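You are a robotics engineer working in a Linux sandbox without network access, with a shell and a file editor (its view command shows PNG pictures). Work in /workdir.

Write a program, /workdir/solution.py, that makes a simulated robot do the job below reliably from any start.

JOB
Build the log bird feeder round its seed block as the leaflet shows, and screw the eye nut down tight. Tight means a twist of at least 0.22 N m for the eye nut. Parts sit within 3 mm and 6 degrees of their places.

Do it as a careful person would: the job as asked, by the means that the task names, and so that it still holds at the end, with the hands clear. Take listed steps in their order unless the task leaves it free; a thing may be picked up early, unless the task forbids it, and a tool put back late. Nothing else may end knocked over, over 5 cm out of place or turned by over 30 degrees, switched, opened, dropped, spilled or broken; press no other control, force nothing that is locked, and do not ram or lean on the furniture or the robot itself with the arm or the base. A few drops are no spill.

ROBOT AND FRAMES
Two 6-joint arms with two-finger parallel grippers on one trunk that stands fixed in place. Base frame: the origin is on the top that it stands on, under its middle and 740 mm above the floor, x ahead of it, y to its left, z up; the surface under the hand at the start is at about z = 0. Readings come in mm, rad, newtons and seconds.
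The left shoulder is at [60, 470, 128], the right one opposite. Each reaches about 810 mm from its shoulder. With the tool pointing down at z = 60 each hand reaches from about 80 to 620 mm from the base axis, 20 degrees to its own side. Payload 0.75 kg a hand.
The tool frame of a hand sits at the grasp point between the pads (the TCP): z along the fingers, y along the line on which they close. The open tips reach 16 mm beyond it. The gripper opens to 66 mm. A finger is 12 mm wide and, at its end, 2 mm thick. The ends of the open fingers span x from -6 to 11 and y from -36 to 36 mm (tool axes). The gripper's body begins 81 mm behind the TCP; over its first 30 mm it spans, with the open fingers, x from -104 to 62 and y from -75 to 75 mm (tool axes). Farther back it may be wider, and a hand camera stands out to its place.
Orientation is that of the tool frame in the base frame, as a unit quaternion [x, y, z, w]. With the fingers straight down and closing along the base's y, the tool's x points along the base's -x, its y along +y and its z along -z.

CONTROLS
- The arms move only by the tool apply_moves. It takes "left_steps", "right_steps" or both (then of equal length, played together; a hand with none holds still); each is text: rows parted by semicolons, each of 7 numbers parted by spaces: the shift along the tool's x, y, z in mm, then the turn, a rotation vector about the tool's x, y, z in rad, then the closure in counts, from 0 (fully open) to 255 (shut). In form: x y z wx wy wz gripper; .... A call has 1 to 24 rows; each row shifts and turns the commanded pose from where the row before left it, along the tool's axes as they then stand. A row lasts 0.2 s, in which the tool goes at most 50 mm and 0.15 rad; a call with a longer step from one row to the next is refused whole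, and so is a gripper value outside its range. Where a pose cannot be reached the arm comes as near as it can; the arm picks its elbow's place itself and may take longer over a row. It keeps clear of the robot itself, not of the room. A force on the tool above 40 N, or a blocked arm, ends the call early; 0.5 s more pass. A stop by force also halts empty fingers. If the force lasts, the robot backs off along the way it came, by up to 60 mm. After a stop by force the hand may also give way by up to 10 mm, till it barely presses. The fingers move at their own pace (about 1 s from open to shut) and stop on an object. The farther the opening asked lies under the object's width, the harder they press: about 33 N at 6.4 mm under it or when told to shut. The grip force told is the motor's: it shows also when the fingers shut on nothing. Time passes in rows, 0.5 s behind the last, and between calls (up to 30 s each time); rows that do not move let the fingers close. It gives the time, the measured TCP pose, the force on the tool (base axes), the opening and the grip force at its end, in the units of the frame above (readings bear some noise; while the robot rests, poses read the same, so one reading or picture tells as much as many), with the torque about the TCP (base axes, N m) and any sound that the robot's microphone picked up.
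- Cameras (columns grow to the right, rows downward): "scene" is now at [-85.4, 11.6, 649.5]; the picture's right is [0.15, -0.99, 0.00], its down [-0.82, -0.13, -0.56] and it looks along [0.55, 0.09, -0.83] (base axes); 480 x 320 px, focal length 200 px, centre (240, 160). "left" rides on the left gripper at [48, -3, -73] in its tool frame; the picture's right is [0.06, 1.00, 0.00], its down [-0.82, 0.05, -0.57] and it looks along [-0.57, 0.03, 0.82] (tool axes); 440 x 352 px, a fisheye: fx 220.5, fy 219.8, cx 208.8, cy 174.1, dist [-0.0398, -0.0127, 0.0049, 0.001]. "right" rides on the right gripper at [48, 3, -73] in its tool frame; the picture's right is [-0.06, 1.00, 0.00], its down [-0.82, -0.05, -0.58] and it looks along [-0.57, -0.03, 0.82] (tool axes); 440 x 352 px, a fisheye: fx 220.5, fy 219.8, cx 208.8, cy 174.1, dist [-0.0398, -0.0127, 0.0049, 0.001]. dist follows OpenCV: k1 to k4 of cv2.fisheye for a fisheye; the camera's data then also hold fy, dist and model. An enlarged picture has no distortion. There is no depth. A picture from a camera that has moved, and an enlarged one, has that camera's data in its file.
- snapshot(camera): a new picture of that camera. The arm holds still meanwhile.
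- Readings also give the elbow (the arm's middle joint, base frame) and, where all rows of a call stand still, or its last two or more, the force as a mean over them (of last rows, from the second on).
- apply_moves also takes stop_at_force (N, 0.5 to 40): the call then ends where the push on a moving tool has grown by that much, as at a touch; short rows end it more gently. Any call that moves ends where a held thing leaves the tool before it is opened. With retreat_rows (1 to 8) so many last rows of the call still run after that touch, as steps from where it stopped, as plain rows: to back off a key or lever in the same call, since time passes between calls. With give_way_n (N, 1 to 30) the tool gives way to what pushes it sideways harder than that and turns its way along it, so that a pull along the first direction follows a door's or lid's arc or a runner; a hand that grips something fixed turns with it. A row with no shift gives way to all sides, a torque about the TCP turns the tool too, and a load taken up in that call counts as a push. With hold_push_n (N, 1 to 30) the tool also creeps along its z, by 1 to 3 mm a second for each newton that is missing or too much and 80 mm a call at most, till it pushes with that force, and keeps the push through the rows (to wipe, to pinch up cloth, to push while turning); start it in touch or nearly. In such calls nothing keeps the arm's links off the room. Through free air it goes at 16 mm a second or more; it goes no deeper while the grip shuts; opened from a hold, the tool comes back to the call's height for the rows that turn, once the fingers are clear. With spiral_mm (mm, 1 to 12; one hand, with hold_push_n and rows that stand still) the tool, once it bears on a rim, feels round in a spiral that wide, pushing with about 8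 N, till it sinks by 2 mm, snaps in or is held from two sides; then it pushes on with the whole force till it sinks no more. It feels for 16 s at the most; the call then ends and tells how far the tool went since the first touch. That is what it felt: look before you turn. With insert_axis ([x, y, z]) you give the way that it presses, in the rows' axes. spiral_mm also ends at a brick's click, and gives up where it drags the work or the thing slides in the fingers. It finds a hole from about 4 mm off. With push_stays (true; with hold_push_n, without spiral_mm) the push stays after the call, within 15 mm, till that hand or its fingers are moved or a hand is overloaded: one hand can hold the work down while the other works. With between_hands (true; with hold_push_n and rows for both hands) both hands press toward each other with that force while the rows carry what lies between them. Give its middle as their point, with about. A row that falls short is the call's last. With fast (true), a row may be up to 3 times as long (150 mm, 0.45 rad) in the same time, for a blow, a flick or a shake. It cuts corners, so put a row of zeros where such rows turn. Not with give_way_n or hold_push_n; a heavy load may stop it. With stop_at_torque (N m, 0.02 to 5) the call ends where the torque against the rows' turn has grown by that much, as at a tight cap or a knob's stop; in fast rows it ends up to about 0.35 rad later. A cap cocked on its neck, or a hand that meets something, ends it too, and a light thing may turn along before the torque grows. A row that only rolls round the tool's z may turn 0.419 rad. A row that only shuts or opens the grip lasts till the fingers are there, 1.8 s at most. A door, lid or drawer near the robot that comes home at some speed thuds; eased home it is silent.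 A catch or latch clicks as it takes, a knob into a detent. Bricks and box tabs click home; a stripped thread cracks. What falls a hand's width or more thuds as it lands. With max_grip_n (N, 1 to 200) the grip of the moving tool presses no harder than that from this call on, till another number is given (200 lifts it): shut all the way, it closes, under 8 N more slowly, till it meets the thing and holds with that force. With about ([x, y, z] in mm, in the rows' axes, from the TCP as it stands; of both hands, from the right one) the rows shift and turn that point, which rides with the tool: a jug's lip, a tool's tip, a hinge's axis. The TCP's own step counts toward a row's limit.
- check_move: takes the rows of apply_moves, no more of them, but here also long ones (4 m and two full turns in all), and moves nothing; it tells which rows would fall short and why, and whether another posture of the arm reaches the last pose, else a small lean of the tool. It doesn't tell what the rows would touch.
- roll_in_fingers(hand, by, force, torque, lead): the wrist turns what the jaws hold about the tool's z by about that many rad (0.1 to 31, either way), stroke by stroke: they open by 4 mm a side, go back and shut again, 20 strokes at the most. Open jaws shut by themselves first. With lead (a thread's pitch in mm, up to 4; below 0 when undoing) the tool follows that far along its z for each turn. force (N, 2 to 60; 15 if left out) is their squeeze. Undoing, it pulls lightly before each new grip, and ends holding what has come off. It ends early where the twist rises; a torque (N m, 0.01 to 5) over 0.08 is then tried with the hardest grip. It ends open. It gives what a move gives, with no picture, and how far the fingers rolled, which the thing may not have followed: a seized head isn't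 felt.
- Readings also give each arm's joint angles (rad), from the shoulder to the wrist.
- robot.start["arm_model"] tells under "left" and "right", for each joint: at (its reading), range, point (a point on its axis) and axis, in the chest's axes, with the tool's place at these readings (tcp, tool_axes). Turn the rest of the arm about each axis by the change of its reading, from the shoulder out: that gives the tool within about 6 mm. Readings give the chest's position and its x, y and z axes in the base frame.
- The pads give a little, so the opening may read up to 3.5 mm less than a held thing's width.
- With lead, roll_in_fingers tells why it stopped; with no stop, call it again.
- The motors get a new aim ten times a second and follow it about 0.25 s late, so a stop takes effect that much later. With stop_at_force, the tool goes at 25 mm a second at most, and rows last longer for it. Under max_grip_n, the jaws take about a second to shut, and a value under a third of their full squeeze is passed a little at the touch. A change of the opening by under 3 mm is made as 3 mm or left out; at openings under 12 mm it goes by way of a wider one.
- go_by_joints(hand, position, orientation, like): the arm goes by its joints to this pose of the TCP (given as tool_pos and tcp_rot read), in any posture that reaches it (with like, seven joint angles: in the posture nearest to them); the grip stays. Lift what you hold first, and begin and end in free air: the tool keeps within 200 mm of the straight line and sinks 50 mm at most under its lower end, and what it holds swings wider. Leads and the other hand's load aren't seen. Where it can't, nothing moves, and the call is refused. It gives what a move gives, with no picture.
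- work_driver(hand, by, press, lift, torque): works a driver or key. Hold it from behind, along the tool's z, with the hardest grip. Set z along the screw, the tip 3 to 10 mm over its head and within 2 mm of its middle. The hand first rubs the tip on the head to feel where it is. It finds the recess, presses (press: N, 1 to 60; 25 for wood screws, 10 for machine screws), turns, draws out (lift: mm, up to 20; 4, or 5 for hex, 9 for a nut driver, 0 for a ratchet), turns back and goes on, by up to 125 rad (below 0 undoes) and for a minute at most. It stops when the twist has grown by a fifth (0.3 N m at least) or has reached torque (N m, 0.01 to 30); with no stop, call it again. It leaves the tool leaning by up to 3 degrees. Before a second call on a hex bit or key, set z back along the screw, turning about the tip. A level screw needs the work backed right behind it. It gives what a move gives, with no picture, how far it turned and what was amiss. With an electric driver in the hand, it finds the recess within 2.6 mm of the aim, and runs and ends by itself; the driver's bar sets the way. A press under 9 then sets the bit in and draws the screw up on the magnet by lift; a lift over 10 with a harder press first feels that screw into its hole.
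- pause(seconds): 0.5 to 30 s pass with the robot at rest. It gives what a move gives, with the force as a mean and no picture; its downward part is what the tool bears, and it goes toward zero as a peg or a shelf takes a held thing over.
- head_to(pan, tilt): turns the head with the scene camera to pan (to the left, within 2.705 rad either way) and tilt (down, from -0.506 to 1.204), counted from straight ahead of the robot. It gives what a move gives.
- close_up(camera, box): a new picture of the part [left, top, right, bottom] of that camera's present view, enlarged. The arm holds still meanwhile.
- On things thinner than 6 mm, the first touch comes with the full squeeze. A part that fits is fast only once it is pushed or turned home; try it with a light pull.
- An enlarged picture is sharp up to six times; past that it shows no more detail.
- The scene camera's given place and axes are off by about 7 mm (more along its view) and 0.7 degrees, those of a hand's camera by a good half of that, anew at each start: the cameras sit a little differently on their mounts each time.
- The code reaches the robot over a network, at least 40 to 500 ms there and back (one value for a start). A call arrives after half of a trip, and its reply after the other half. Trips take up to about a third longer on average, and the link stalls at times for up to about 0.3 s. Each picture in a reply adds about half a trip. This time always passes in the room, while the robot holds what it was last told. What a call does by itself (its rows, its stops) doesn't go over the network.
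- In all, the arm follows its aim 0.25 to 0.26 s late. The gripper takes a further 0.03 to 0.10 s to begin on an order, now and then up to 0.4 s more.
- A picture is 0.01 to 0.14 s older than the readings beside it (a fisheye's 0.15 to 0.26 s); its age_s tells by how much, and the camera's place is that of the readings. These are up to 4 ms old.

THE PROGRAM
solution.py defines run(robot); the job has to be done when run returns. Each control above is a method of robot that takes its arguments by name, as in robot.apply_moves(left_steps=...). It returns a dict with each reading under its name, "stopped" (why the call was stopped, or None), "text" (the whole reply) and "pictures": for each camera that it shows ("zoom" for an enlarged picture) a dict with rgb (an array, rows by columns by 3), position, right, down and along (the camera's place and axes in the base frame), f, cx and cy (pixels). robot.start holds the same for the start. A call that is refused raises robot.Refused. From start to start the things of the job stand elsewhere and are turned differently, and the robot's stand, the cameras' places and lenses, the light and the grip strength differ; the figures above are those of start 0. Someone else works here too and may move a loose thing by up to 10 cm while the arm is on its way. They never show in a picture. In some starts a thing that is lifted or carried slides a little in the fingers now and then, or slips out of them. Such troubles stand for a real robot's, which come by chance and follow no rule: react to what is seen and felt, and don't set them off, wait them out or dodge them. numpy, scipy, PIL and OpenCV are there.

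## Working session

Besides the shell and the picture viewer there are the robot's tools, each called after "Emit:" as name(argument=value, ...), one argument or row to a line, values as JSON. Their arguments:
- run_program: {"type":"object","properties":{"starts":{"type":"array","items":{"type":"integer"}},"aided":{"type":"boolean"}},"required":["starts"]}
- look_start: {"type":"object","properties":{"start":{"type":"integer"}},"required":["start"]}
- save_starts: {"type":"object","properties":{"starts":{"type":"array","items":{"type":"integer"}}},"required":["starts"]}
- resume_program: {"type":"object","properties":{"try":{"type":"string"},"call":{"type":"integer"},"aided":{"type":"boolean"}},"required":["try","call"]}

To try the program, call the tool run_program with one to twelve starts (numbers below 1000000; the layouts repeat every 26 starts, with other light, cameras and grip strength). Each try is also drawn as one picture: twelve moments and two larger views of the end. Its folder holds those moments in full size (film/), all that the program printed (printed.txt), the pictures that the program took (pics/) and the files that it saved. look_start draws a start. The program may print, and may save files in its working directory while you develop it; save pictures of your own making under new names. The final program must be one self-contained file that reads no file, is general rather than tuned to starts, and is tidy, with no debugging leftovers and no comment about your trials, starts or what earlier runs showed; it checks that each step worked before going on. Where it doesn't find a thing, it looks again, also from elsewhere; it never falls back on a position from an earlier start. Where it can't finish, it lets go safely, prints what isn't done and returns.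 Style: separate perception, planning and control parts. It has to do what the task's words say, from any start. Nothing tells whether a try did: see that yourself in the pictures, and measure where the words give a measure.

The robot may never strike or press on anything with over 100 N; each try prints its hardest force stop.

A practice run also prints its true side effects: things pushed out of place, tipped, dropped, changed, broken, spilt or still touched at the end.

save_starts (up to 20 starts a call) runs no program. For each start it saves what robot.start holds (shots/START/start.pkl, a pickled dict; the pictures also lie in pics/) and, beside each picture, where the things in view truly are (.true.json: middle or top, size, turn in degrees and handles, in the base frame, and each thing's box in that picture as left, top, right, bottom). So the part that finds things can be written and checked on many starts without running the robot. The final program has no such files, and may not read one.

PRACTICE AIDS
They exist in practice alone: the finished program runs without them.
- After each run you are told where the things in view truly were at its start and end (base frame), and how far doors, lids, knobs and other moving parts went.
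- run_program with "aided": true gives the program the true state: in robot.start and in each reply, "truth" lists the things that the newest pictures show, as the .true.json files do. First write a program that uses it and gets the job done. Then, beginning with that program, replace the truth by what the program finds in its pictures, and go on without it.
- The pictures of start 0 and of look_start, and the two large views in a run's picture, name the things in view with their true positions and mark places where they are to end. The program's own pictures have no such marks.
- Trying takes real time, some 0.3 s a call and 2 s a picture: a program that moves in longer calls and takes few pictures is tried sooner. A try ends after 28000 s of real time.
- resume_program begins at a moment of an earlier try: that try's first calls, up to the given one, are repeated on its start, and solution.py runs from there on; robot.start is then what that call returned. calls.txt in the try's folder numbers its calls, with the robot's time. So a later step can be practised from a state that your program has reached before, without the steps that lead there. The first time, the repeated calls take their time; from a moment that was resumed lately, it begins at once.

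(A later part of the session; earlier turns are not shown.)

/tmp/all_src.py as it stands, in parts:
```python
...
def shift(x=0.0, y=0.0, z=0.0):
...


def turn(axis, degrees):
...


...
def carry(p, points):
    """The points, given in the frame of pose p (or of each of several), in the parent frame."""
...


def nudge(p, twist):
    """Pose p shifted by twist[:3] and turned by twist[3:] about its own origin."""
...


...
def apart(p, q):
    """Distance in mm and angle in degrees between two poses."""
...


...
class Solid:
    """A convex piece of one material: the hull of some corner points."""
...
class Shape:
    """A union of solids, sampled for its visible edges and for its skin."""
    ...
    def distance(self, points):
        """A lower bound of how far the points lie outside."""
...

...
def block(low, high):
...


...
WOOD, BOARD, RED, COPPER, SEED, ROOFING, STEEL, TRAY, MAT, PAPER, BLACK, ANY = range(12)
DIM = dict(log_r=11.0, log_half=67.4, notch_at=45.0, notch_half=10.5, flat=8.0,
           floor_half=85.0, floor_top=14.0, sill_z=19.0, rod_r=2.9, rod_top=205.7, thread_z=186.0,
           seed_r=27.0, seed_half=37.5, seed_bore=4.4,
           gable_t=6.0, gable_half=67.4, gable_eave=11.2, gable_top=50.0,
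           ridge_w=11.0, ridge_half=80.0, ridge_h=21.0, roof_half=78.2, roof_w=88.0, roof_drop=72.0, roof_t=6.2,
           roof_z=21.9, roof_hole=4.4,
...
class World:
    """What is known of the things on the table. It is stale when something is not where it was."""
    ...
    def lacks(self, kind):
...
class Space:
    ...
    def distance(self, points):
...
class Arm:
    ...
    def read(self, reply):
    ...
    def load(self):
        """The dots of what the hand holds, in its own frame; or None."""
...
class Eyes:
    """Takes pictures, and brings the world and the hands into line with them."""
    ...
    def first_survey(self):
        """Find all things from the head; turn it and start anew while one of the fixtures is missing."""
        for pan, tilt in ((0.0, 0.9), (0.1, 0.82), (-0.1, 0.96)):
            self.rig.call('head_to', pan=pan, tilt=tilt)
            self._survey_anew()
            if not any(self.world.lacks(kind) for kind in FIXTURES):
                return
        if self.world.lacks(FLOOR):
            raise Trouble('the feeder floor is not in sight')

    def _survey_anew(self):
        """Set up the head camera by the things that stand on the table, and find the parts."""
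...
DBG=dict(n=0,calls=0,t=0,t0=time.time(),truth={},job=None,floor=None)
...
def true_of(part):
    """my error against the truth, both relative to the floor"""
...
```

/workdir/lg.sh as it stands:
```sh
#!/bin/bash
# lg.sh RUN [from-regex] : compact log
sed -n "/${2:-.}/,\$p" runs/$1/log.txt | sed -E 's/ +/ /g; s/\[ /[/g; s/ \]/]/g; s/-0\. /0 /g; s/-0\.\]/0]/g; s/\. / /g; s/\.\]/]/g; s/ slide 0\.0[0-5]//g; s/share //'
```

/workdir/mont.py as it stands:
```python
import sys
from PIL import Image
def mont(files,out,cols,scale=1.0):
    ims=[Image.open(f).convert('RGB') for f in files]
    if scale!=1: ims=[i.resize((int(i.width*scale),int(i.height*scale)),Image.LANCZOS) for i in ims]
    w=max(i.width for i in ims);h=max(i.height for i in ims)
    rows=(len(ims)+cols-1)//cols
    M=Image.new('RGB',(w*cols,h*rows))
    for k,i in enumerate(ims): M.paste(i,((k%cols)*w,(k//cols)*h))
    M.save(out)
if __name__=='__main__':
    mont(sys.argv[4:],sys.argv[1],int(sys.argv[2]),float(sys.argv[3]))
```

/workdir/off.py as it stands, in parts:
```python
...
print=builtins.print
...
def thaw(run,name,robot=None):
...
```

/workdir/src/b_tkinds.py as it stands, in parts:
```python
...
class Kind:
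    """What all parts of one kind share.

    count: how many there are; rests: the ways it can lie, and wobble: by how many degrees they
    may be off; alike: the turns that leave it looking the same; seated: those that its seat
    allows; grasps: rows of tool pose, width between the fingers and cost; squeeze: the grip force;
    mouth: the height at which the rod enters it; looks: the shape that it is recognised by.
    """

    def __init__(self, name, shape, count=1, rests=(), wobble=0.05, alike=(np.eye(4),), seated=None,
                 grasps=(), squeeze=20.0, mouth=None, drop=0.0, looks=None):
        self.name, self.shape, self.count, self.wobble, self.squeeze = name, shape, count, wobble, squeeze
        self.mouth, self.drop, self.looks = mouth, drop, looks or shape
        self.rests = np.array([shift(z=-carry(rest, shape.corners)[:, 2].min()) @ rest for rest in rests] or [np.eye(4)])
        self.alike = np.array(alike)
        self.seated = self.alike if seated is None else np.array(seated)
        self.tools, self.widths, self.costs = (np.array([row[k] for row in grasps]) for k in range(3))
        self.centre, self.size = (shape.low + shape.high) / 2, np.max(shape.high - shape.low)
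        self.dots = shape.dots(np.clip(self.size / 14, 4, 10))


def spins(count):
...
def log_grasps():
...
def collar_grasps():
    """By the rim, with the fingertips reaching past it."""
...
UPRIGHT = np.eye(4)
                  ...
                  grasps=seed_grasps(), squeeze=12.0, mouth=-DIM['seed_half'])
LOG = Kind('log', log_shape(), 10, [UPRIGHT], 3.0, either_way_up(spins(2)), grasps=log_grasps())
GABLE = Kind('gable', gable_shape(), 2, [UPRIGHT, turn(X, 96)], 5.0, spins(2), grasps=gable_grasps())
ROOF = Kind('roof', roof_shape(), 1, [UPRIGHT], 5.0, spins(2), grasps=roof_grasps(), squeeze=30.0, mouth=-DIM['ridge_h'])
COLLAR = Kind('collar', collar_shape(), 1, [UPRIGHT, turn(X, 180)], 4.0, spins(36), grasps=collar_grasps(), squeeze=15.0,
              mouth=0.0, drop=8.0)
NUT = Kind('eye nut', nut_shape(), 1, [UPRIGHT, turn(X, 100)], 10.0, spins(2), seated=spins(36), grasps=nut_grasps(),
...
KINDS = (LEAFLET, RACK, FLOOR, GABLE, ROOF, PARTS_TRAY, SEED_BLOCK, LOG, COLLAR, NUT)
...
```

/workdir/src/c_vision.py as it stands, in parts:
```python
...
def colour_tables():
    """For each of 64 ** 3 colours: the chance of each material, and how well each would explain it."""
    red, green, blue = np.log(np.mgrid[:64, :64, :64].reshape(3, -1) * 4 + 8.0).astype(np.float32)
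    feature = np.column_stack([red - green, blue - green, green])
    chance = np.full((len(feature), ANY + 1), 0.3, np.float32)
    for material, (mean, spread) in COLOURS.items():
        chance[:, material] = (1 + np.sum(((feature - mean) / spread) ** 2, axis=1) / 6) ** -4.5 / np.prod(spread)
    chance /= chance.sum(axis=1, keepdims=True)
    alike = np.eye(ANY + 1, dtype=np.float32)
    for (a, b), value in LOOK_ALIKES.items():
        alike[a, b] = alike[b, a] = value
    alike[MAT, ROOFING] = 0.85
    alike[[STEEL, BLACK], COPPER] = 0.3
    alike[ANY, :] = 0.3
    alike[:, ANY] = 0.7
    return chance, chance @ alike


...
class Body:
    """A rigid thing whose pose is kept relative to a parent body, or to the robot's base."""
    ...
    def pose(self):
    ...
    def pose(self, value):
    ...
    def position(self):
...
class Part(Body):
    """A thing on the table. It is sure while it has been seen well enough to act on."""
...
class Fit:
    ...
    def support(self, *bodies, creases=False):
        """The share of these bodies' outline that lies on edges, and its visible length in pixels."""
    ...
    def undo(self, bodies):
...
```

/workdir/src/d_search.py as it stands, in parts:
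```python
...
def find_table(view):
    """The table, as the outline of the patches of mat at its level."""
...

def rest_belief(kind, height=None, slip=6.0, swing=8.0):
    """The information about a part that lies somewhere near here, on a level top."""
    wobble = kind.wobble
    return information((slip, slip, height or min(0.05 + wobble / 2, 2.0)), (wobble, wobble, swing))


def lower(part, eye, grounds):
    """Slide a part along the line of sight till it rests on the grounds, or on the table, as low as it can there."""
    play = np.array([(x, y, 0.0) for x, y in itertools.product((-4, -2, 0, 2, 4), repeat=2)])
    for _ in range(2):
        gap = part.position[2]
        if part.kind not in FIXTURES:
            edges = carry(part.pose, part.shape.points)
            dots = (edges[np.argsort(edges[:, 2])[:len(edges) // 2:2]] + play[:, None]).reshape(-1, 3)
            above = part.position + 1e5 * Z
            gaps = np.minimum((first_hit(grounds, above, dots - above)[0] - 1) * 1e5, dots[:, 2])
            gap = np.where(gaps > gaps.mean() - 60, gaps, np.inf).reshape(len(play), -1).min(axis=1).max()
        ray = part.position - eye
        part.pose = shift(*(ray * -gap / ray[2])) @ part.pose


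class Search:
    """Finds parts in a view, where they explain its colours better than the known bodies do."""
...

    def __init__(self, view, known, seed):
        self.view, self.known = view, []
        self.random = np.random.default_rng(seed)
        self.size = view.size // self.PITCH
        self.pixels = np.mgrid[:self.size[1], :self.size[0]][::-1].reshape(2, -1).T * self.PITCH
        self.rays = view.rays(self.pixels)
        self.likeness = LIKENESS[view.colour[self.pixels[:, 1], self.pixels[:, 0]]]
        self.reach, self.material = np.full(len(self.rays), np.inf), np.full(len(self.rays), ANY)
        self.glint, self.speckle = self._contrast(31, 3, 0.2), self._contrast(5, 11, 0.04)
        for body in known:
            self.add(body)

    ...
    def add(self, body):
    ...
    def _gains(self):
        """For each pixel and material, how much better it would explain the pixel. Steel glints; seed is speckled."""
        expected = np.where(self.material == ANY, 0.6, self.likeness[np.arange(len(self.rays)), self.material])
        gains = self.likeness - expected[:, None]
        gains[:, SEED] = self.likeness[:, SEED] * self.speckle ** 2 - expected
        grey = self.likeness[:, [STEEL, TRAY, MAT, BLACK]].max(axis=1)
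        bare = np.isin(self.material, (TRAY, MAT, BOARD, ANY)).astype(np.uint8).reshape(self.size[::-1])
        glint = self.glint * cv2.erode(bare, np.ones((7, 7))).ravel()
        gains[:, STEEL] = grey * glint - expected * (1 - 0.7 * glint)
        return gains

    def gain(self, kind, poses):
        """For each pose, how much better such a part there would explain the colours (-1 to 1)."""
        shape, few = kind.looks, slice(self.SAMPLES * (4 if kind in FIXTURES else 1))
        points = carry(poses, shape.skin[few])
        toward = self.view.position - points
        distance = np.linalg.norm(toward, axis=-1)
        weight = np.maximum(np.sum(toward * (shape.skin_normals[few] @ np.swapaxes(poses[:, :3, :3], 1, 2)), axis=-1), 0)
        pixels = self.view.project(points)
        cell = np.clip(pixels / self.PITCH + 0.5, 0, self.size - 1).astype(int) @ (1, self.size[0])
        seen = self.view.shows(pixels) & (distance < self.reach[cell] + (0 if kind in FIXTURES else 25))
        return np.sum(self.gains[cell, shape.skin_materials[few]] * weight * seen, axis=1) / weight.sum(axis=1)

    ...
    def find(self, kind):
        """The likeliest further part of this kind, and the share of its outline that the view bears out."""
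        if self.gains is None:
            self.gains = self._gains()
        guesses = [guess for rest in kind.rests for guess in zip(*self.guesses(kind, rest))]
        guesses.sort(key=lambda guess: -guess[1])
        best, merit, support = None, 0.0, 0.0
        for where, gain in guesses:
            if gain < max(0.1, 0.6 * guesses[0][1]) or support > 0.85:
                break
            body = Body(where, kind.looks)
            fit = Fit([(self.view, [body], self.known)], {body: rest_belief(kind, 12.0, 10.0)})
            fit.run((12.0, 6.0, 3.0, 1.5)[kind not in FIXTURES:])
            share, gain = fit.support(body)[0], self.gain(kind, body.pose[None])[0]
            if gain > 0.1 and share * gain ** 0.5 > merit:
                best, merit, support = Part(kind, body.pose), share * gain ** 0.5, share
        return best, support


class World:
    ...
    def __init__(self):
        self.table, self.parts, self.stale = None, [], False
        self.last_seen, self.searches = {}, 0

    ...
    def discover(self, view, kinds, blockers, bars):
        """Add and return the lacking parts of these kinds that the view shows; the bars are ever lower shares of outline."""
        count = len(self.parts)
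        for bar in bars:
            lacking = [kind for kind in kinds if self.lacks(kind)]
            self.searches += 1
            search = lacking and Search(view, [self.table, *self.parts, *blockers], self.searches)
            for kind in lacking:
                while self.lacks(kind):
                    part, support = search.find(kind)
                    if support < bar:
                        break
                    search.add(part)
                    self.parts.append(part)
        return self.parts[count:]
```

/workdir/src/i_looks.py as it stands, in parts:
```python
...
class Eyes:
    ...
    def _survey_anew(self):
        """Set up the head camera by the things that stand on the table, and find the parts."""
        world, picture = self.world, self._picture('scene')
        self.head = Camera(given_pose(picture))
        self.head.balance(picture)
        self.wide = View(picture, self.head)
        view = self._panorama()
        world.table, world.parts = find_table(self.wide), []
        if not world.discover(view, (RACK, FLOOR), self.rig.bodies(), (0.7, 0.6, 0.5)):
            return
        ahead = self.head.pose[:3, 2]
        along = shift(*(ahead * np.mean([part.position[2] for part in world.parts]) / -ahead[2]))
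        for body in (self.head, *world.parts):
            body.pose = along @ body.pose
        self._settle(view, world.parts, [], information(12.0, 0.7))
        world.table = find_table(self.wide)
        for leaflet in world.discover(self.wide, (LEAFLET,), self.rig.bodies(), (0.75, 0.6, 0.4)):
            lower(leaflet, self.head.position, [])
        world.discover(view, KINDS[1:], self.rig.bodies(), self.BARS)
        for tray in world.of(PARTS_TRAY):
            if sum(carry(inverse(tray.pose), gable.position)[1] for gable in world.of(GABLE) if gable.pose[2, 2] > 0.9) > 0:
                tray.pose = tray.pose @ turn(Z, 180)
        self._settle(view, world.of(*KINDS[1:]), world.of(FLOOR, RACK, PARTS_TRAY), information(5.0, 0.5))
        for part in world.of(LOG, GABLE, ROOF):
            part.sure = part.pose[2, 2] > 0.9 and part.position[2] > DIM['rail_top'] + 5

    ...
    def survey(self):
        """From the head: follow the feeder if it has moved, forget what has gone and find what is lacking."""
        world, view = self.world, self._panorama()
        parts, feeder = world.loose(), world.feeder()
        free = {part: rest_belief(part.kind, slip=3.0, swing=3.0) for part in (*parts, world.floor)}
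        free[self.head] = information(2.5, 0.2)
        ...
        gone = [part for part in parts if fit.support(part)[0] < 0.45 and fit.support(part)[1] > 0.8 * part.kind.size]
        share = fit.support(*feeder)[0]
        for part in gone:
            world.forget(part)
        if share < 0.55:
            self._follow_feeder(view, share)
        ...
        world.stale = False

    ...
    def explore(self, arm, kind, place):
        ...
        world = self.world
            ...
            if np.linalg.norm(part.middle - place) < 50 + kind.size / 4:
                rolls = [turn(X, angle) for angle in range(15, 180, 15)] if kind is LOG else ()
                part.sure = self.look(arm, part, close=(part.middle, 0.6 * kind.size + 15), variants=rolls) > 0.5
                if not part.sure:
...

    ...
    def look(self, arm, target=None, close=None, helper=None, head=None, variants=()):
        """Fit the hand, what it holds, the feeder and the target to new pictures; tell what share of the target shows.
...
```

View /workdir/m.png

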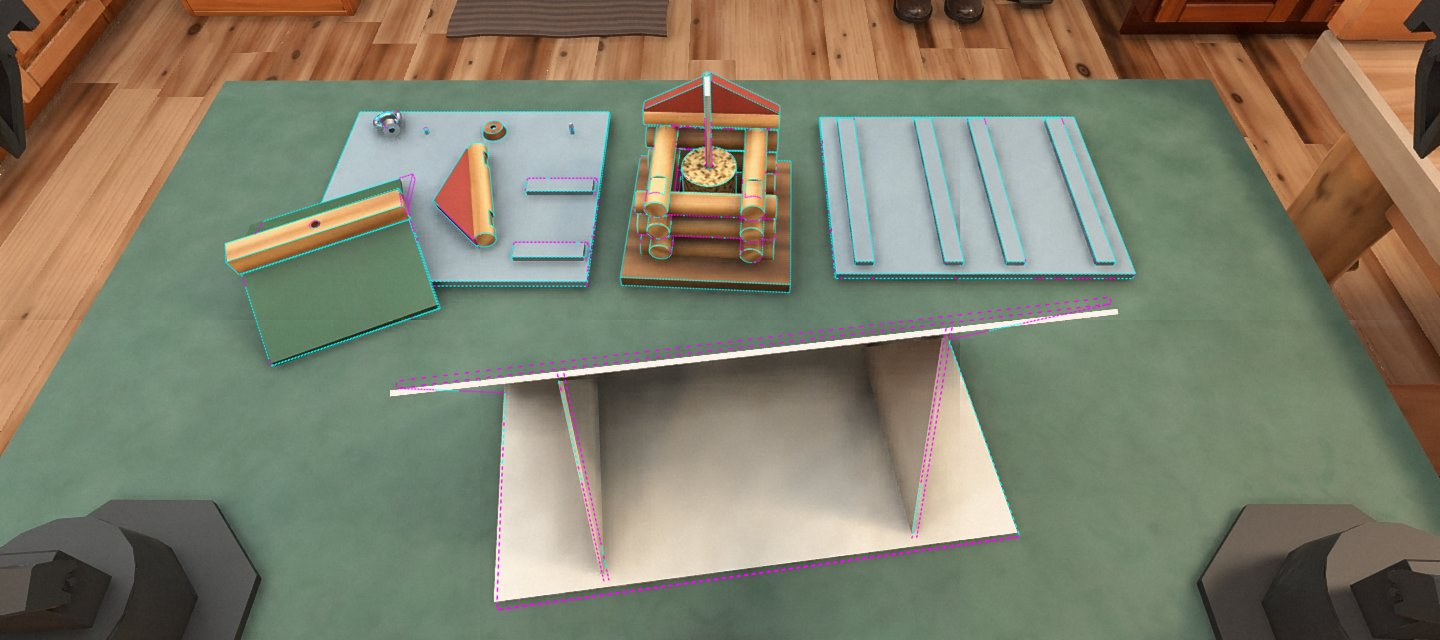

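```bash
cd /workdir; ./lg.sh 041_start63 | sed '/^CP 42 /,$d' | grep '^ L' | cut -c1-330; python3 rep.py 041_start63 24 43 'seed block' | cut -c1-150;  R=runs/041_start63; python3 mont.py m.png 3 0.8 $R/L003_0.jpg $R/L004_0.jpg $R/L005_0.jpg
```

```text
 L1 c28 l 0.76/1670 hand [-8.9 -13.6 3.8 -2 2.2 1.7] fl [0.2 -0.2 0.1] 
 L2 c30 r 0.90/2379 hand [-9.6 -4.2 3.4 2.3 2.1 -0.6] fl [-0.9 0.2 -0.1] 
 L3 c34 l 0.65/1542 hand [4.3 10.9 -3.4 0.6 0.6 -0.8] fl [0.7 -0.8 0.2] 
 L4 c37 l 0.80/2902 0.67/816 hand [0.6 1.3 0.2 -0.3 -0.1 0] tgt [-1.9 1.1 1.4 0.5 5.4 -0.8] fl [-0.1 0.3 0.1] Terr [3 -1.9 -1.8] yaw 78 tilt 10/16
 L5 c42 l 0.57/1593 0.12/363 hand [0.9 0.5 0.9 -0.7 -0.2 -0.4] tgt [7 24.2 0.3 -1.7 -0.2 12.2] fl [-0.2 -0.6 -0.1] Terr [54.7 18.3 -3.6] yaw 37 tilt 9/10 slide 0.09[12 24 0 0 0 12] BEST [9.7 23.3 -0.7 1.4 -0.1 11.8] 0.24
24 close_up scene [(' block', [631.0, 205.0, 49.0], 0)]
25 close_up scene [(' block', [631.0, 205.0, 49.0], 0)]
26 close_up scene [(' block', [631.0, 205.0, 49.0], 0)]
27 apply l 11 [-150.3 -155.6   47.2] -> [399.0, 300.6, 227.7] F [-10.6, 4.8, -4.2] op 65.9 0.0  t 38.4
28 snapshot left [(' block', [631.0, 205.0, 49.0], 0)]
29 apply r 11 [-150.4  155.9   47.1] -> [398.9, -299.4, 224.7] F [-11.9, -5.2, -4.4] op 65.5 0.1  t 42.1
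30 snapshot right [(' block', [631.0, 205.0, 49.0], 0)]
31 apply r 11 [ 155.  -150.7  -55. ] -> [306.8, -482.0, 296.8] F [8.5, 0.9, 6.6] op 65.5 0.1  t 46.0
32 apply l 22 [-131.5  167.9  140.3] -> [623.9, 205.6, 105.9] F [-9.2, 7.8, 7.7] op 65.8 0.1  t 51.1
33 apply l 2 [0. 0. 0.] -> [624.0, 205.5, 105.9] F [-8.7, 7.7, 7.5] op 65.8 0.0  t 52.1
34 snapshot left [(' block', [641.0, 201.0, 50.0], 16)]
35 snapshot left [(' block', [641.0, 201.0, 50.0], 16)]
36 snapshot left [(' block', [642.0, 201.0, 50.0], 16)]
37 close_up left [(' block', [642.0, 201.0, 50.0], 16)]
38 apply l 2 [0. 0. 0.] -> [624.4, 205.2, 105.7] F [-0.4, 2.4, 9.4] op 65.8 0.1  t 59.1
39 apply l 24 [  0.8 -11.5  -3.3] -> [612.1, 190.1, 96.5] F [14.6, -9.8, 7.6] op 66.0 0.1  t 64.6
40 apply l 24 [ -3.1  -2.5 -10.6] -> [620.4, 218.1, 111.6] F [7.7, -0.6, 9.1] op 65.2 0.1  t 70.1
41 apply l 11 [-29.4  -1.8  29.6] -> [612.8, 193.9, 89.2] F [3.8, -3.2, 17.3] op 66.0 0.6  t 72.9
42 snapshot left [(' block', [597.0, 206.0, 52.0], 10)]
43 apply l 7 [ 10.3   1.8 -31.9] -> [601.7, 208.8, 91.3] F [13.6, -6.9, 1.1] op 65.9 0.4  t 75.5
```

View /workdir/m.png

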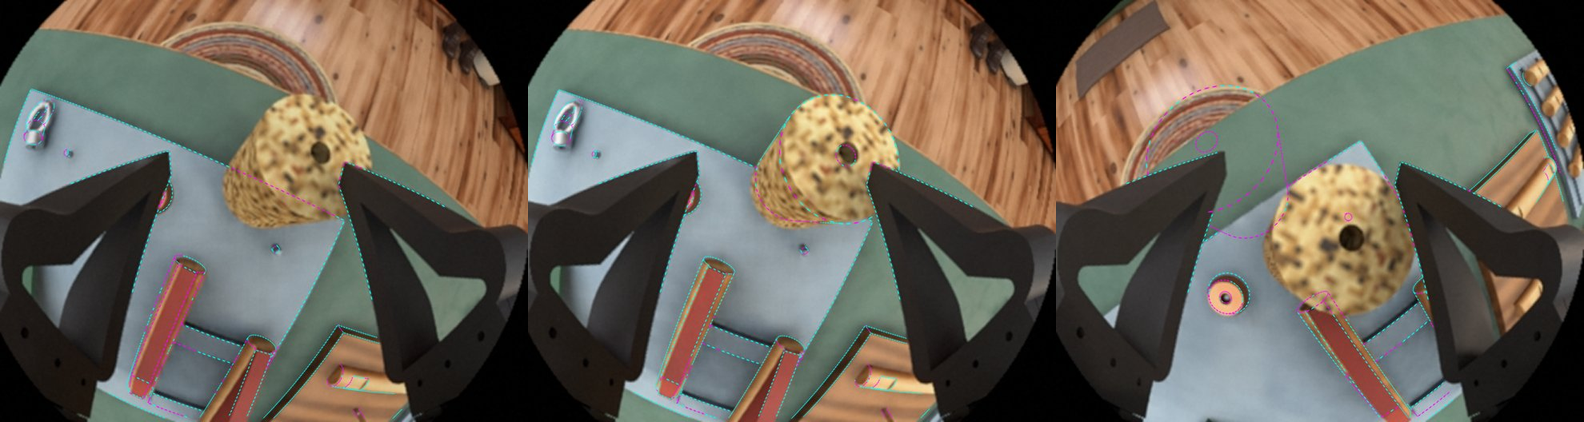

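```bash
cd /workdir; cp -r src src_041; python3 - <<'EOF'
def sub(f,old,new,n=1):
    s=open('src/'+f).read();assert s.count(old)>=1,(f,old);assert n!=1 or s.count(old)==1,(f,old,s.count(old))
    open('src/'+f,'w').write(s.replace(old,new))
# colours
sub('c_vision.py',"    alike[[STEEL, BLACK], COPPER] = 0.3\n","    alike[[STEEL, BLACK, WOOD], COPPER] = 0.3, 0.3, 0.5\n")
# search
sub('d_search.py','''def rest_belief(''','''def surroundings(table):
    """The room that the arms keep out of: the furniture beside the table, and the mast of the head."""
    low, high = table.shape.low[1] - 25, table.shape.high[1] + 50
    boxes = [((0, low - 300, 0), (900, low, 230)), ((0, high, 0), (900, high + 300, 230)), ((0, -280, 0), (110, 280, 600))]
    return Body(np.eye(4), Shape([Solid(block(*box), ANY) for box in boxes], step=200.0))


def rest_belief(''')
sub('d_search.py','''    """Slide a part along the line of sight till it rests on the grounds, or on the table, as low as it can there."""
''','''    """Level a part, and slide it along the line of sight till it rests on the grounds or on the table."""
    ups = (part.kind.rests[:, None] @ part.kind.alike)[..., 2, :3].reshape(-1, 3) @ part.pose[:3, :3].T
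    part.pose = nudge(part.pose, np.array([0, 0, 0, *np.cross(ups[np.argmax(ups[:, 2])], Z)]))
''')
sub('d_search.py','''        gains[:, STEEL] = grey * glint - expected * (1 - 0.7 * glint)
''','''        gains[:, STEEL] = grey * glint - expected * (1 - 0.7 * glint)
        gains[self.material == PAPER] = 0
''')
sub('d_search.py',"Steel glints; seed is speckled.\"\"\"","\n\n        Steel glints and seed is speckled; what the leaflet shows does not count.\n        \"\"\"")
sub('d_search.py',"explain the pixel. \n","explain the pixel.\n")
sub('d_search.py',"axis=1) / weight.sum(axis=1)","axis=1) / (weight.sum(axis=1) + 1e-9)")
sub('d_search.py',"            if gain > 0.1 and share * gain ** 0.5 > merit:\n                best, merit, support = Part(kind, body.pose), share * gain ** 0.5, share\n",
"            value = (share + fit.support(body, creases=True)[0]) * max(gain, 0) ** 0.5\n            if gain > 0.1 and value > merit and self.known[0].shape.distance(body.position[None] * (1, 1, 0))[0] < 40 + kind.size:\n                best, merit, support = Part(kind, body.pose), value, share\n")
sub('d_search.py',"        self.table, self.parts, self.stale = None, [], False","        self.table, self.room, self.parts, self.stale = None, None, [], False")
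sub('i_looks.py',"        world.table = find_table(self.wide)\n","        world.table = find_table(self.wide)\n        world.room = surroundings(world.table)\n")
sub('i_looks.py','''        free = {part: rest_belief(part.kind, slip=3.0, swing=3.0) for part in (*parts, world.floor)}''','''        free = {part: rest_belief(part.kind, 0.05, 3.0, 3.0) for part in (*parts, world.floor)}''')
sub('i_looks.py','''        share = fit.support(*feeder)[0]
        for part in gone:''','''        share = fit.support(*feeder)[0]
        fit.undo([part for part in parts if apart(part.local, fit.belief[part])[0] < 5])
        for part in gone:''')
sub('i_looks.py','''                rolls = [turn(X, angle) for angle in range(15, 180, 15)] if kind is LOG else ()
                part.sure = self.look(arm, part, close=(part.middle, 0.6 * kind.size + 15), variants=rolls) > 0.5''','''                part.sure = self.look(arm, part, close=(part.middle, 0.6 * kind.size + 15), variants=kind.mix_ups) > 0.5''')
sub('b_tkinds.py',"mouth: the height at which the rod enters it; looks: the shape that it is recognised by.","mouth: the height at which the rod enters it; drop: from how high over its place it is let go;\n    looks: the shape that it is recognised by; mix_ups: the turns that are hard to tell from afar.")
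sub('b_tkinds.py',"mouth=None, drop=0.0, looks=None):","mouth=None, drop=0.0, looks=None, mix_ups=()):")
sub('b_tkinds.py',"self.mouth, self.drop, self.looks = mouth, drop, looks or shape","self.mouth, self.drop, self.looks, self.mix_ups = mouth, drop, looks or shape, mix_ups")
sub('b_tkinds.py',"grasps=log_grasps())","grasps=log_grasps(),\n           mix_ups=[turn(X, angle) for angle in range(15, 180, 15)])")
sub('b_tkinds.py',"[UPRIGHT, turn(X, 180)], 4.0, spins(36), grasps=collar_grasps(), squeeze=15.0,\n              mouth=0.0, drop=8.0)","[UPRIGHT, turn(X, 180), turn(X, 71.6)], 4.0, spins(36), grasps=collar_grasps(),\n              squeeze=15.0, mouth=0.0, drop=8.0, mix_ups=[shift(z=DIM['collar_h']) @ turn(X, 180)])")
EOF
cat >> off.py <<'EOF'
def load_pic(path):
    d=json.load(open(path.replace('.png','.json')))
    d={k:(np.array(v) if isinstance(v,list) else v) for k,v in d.items()}
    d['rgb']=cv2.imread(path)[:,:,::-1].copy()
    return d
def replies(run):
    f=open(f'/workdir/runs/{run}/replies.pkl','rb');out={}
    while True:
        try: n,c,k,r=pickle.load(f)
        except EOFError: return out
        out[n]=(c,k,r)
class Replay(NoRobot):
    """serves the recorded replies after call n"""
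    def __init__(s,run,n=0): s.run,s.n,s.R=run,n,replies(run)
    def __getattr__(s,name):
        if name.startswith('_'): raise AttributeError(name)
        def f(**k):
            s.n+=1;c,kk,r=s.R[s.n];assert c==name,(s.n,c,name)
            r=dict(r);r['pictures']={p.split('_')[-1][:-4]:load_pic(p) for p in glob.glob(f'/workdir/runs/{s.run}/pics/{s.n:03d}_*.png')}
            return r
        return f
def replay(run,name):
    rb=Replay(run);J,extra=thaw(run,name,rb);rb.n=DBG['calls'];return J,extra
EOF
python3 - <<'EOF'
import sys;sys.path.insert(0,'/workdir')
from off import *
for a in (71.6,108.4):
    c=carry(turn(X,a),COLLAR.shape.corners);z=c[:,2]-c[:,2].min();print(a,np.sort(z)[:6],COLLAR.shape.corners[np.argsort(z)[:4]])
R=replies('041_start63');print([(n,R[n][0]) for n in range(17,28)])
EOF
```

```text
71.6 [0.  0.  0.5 0.5 1.5 1.5] [[  1.4 -13.9   0. ]
 [ -1.4 -13.9   0. ]
 [  4.1 -13.4   0. ]
 [ -4.1 -13.4   0. ]]
108.4 [0.  0.  0.  0.  0.4 0.4] [[ -1.1 -10.9   9. ]
 [  1.1 -10.9   9. ]
 [  1.4 -13.9   0. ]
 [ -1.4 -13.9   0. ]]
[(17, 'apply_moves'), (18, 'close_up'), (19, 'head_to'), (20, 'snapshot'), (21, 'close_up'), (22, 'close_up'), (23, 'close_up'), (24, 'close_up'), (25, 'close_up'), (26, 'close_up'), (27, 'apply_moves')]
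```

```bash
cd /workdir; sed -i 's/turn(X, 71.6)/turn(X, 108.4)/' src/b_tkinds.py; cat > t30.py <<'EOF'
"""first survey replayed on aided runs: errors against the truth"""
from off import *
class FakeRig:
    arms=[]
    def bodies(s): return []
    def call(s,c,**k): return getattr(s.robot,c)(**k)
for run in sys.argv[1:]:
    rig=FakeRig();rig.robot=Replay(run);R=rig.robot.R
    rig.robot.n=n=[n for n in R if R[n][0]=='head_to'][0]
    w=World();e=Eyes(rig,w);t0=time.time();e._survey_anew()
    class J: world=w
    DBG['job']=J;DBG['truth']=R[n+1][2]['truth'];DBG['floor']=[t for t in DBG['truth'] if t['name']=='feeder floor'][0]
    out=[]
    for q in w.parts:
        t=true_of(q)
        if t.startswith('Terr'):
            err=np.array(t[t.index('[')+1:t.index(']')].split(),float)
            if not q.sure or np.linalg.norm(err)>5: out.append(q.kind.name+'?'*(not q.sure)+t[4:])
        elif t: out.append(q.kind.name+' unknown')
    print(run,'%.0fs'%(time.time()-t0),'lacks',[k.name for k in KINDS if w.lacks(k)],' | '.join(out),flush=True)
EOF
(python3 t26.py 28 31 33 35 37 40 43 > /tmp/a.txt &  (python3 t26.py 47 50 51; python3 t30.py 041_start54 041_start57 041_start61 041_start63) > /tmp/b.txt 2>&1; wait); cat /tmp/a.txt /tmp/b.txt
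```

```text
28 2 19s lacks [] seed block? [-1.  1.  1.] tilt 90/90 | collar? [-1.  2. -1.] tilt 0/0 | eye nut unknown [622. 400.  21.]
31 5 31s lacks ['collar'] gable? [ 0.  1. -1.] tilt 83/81 | tray [ -1. -45.   0.] tilt 0/0 | seed block? [-0.  0.  0.] tilt 91/90 | eye nut? [ 0.  1. -0.] tilt 100/101
33 7 19s lacks [] seed block? [-0. -0.  1.] tilt 90/90 | log? [-1. -1.  0.] tilt 0/0 | collar? [ 1.  1. -1.] tilt 0/0 | eye nut unknown [566. 305.  22.]
35 9 19s lacks [] seed block? [ 12.   3. -11.] tilt 93/0 | collar unknown [575. 349.  11.] | eye nut unknown [581. 307.  11.]
37 11 15s lacks [] gable? [-1.  1. -1.] tilt 1/1 | roof [-3. -1.  3.] tilt 3/0 | seed block? [-0.  1. -0.] tilt 0/0 | log? [ 0. -0. -0.] tilt 1/41 | collar? [-1.  1. -1.] tilt 0/0 | eye nut unknown [597. 398.  21.]
40 14 16s lacks [] seed block? [ 10.   3. -11.] tilt 91/0 | collar unknown [574. 448.  11.] | eye nut unknown [606. 383.  21.]
43 17 14s lacks [] seed block? [4. 0. 0.] tilt 90/90 | collar? [ 2. -1. -1.] tilt 0/0 | eye nut unknown [558. 430.  22.]
47 21 25s lacks ['eye nut'] seed block? [ 14.   3. -11.] tilt 85/0 | collar unknown [620. 288.  11.]
50 24 21s lacks [] seed block? [ 1. -2.  1.] tilt 90/90 | log? [-1. -0.  0.] tilt 1/32 | collar? [-9. -3.  7.] tilt 108/0 | eye nut unknown [566. 347.  21.]
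51 25 19s lacks [] roof [-3. -2.  7.] tilt 4/0 | seed block? [ 1.  0. -1.] tilt 0/0 | log? [-2. -1.  0.] tilt 4/10 | collar? [ 1.  1. -1.] tilt 1/0 | eye nut unknown [546. 412.  21.]
Traceback (most recent call last):
  File "/workdir/t30.py", line 10, in <module>
    w=World();e=Eyes(rig,w);t0=time.time();e._survey_anew()
                                           ~~~~~~~~~~~~~~^^
  File "/tmp/all_src.py", line 2031, in _survey_anew
    world, picture = self.world, self._picture('scene')
                                 ~~~~~~~~~~~~~^^^^^^^^^
  File "/tmp/all_src.py", line 1979, in _picture
    return self.rig.call('snapshot', camera=camera)['pictures'][camera]
           ~~~~~~~~~~~~~~~~~~~~~~~~~~~~~~~~~~~~~~~~~~~~~~~~~~~~^^^^^^^^
KeyError: 'scene'
```

```bash
cd /workdir; ls runs/041_start54/pics | sed -n 5,40p | tr '\n' ' '; sed -n 15,30p runs/041_start54/calls.txt | cut -c1-100; python3 - <<'EOF'
s=open('/workdir/src/d_search.py').read()
s=s.replace("""            value = (share + fit.support(body, creases=True)[0]) * max(gain, 0) ** 0.5
            if gain > 0.1 and value > merit and self.known[0].shape.distance(body.position[None] * (1, 1, 0))[0] < 40 + kind.size:
                best, merit, support = Part(kind, body.pose), value, share
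""","""            on_table = self.table.shape.distance(body.position[None] * (1, 1, 0))[0] < 40 + kind.size / 2
            if on_table and gain > 0.1 and share * gain ** 0.5 > merit:
                best, merit, support = Part(kind, body.pose), share * gain ** 0.5, share
""")
s=s.replace("""    def __init__(self, view, known, seed):
        self.view, self.known = view, []""","""    def __init__(self, view, table, known, seed):
        self.view, self.table, self.known = view, table, []""")
s=s.replace("        for body in known:\n            self.add(body)","        for body in (table, *known):\n            self.add(body)")
s=s.replace("Search(view, [self.table, *self.parts, *blockers], self.searches)","Search(view, self.table, [*self.parts, *blockers], self.searches)")
open('/workdir/src/d_search.py','w').write(s)
EOF
```

```text
000_scene.json 000_scene.png 003_left.json 003_left.png 006_zoom.json 006_zoom.png 008_zoom.json 008_zoom.png 010_zoom.json 010_zoom.png 014_right.json 014_right.png 016_zoom.json 016_zoom.png 018_zoom.json 018_zoom.png 021_zoom.json 021_zoom.png 023_scene.json 023_scene.png 024_zoom.json 024_zoom.png 025_zoom.json 025_zoom.png 026_zoom.json 026_zoom.png 027_zoom.json 027_zoom.png 028_zoom.json 028_zoom.png 029_zoom.json 029_zoom.png 032_left.json 032_left.png 034_right.json 034_right.png 15 15.7 s apply_moves
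16 15.8 s close_up
17 17.2 s apply_moves
18 17.2 s close_up
19 18.5 s head_to
20 18.5 s snapshot
21 18.6 s close_up
22 18.7 s close_up
23 18.8 s close_up
24 18.8 s close_up
25 18.9 s close_up
26 19.0 s close_up
27 36.0 s apply_moves
28 36.0 s snapshot
29 39.4 s apply_moves
30 39.5 s snapshot
```

```bash
cd /workdir; ls; wc -l src/*
```

```text
build.py
dev.py
dimfit.py
exp
found.pkl
groups.pkl
groups2.pkl
groups3.pkl
kin.py
layouts.py
lg.sh
m.png
m0.png
m1.png
m2.png
mont.py
off.py
pics
recs.pkl
rep.py
runs
shots
solution.py
src
src_041
src_ctx5
start0
summ.py
t1.py
t10.py
t11.py
t12.py
t13.py
t14.py
t15.py
t16.py
t17.py
t18.py
t19.py
t2.py
t20.py
t21.py
t22.py
t23.py
t24.py
t25.py
t26.py
t27.py
t28.py
t29.py
t3.py
t30.py
t4.py
t5.py
t6.py
t7.py
t8.py
t9.py
   271 src/a_geometry.py
   166 src/b_shapes.py
   132 src/b_tkinds.py
   376 src/c_vision.py
   216 src/d_search.py
    68 src/f_kinematics.py
   437 src/g_planning.py
   297 src/h_control.py
   240 src/i_looks.py
   279 src/j_hands.py
   198 src/k_job.py
  2680 total
```

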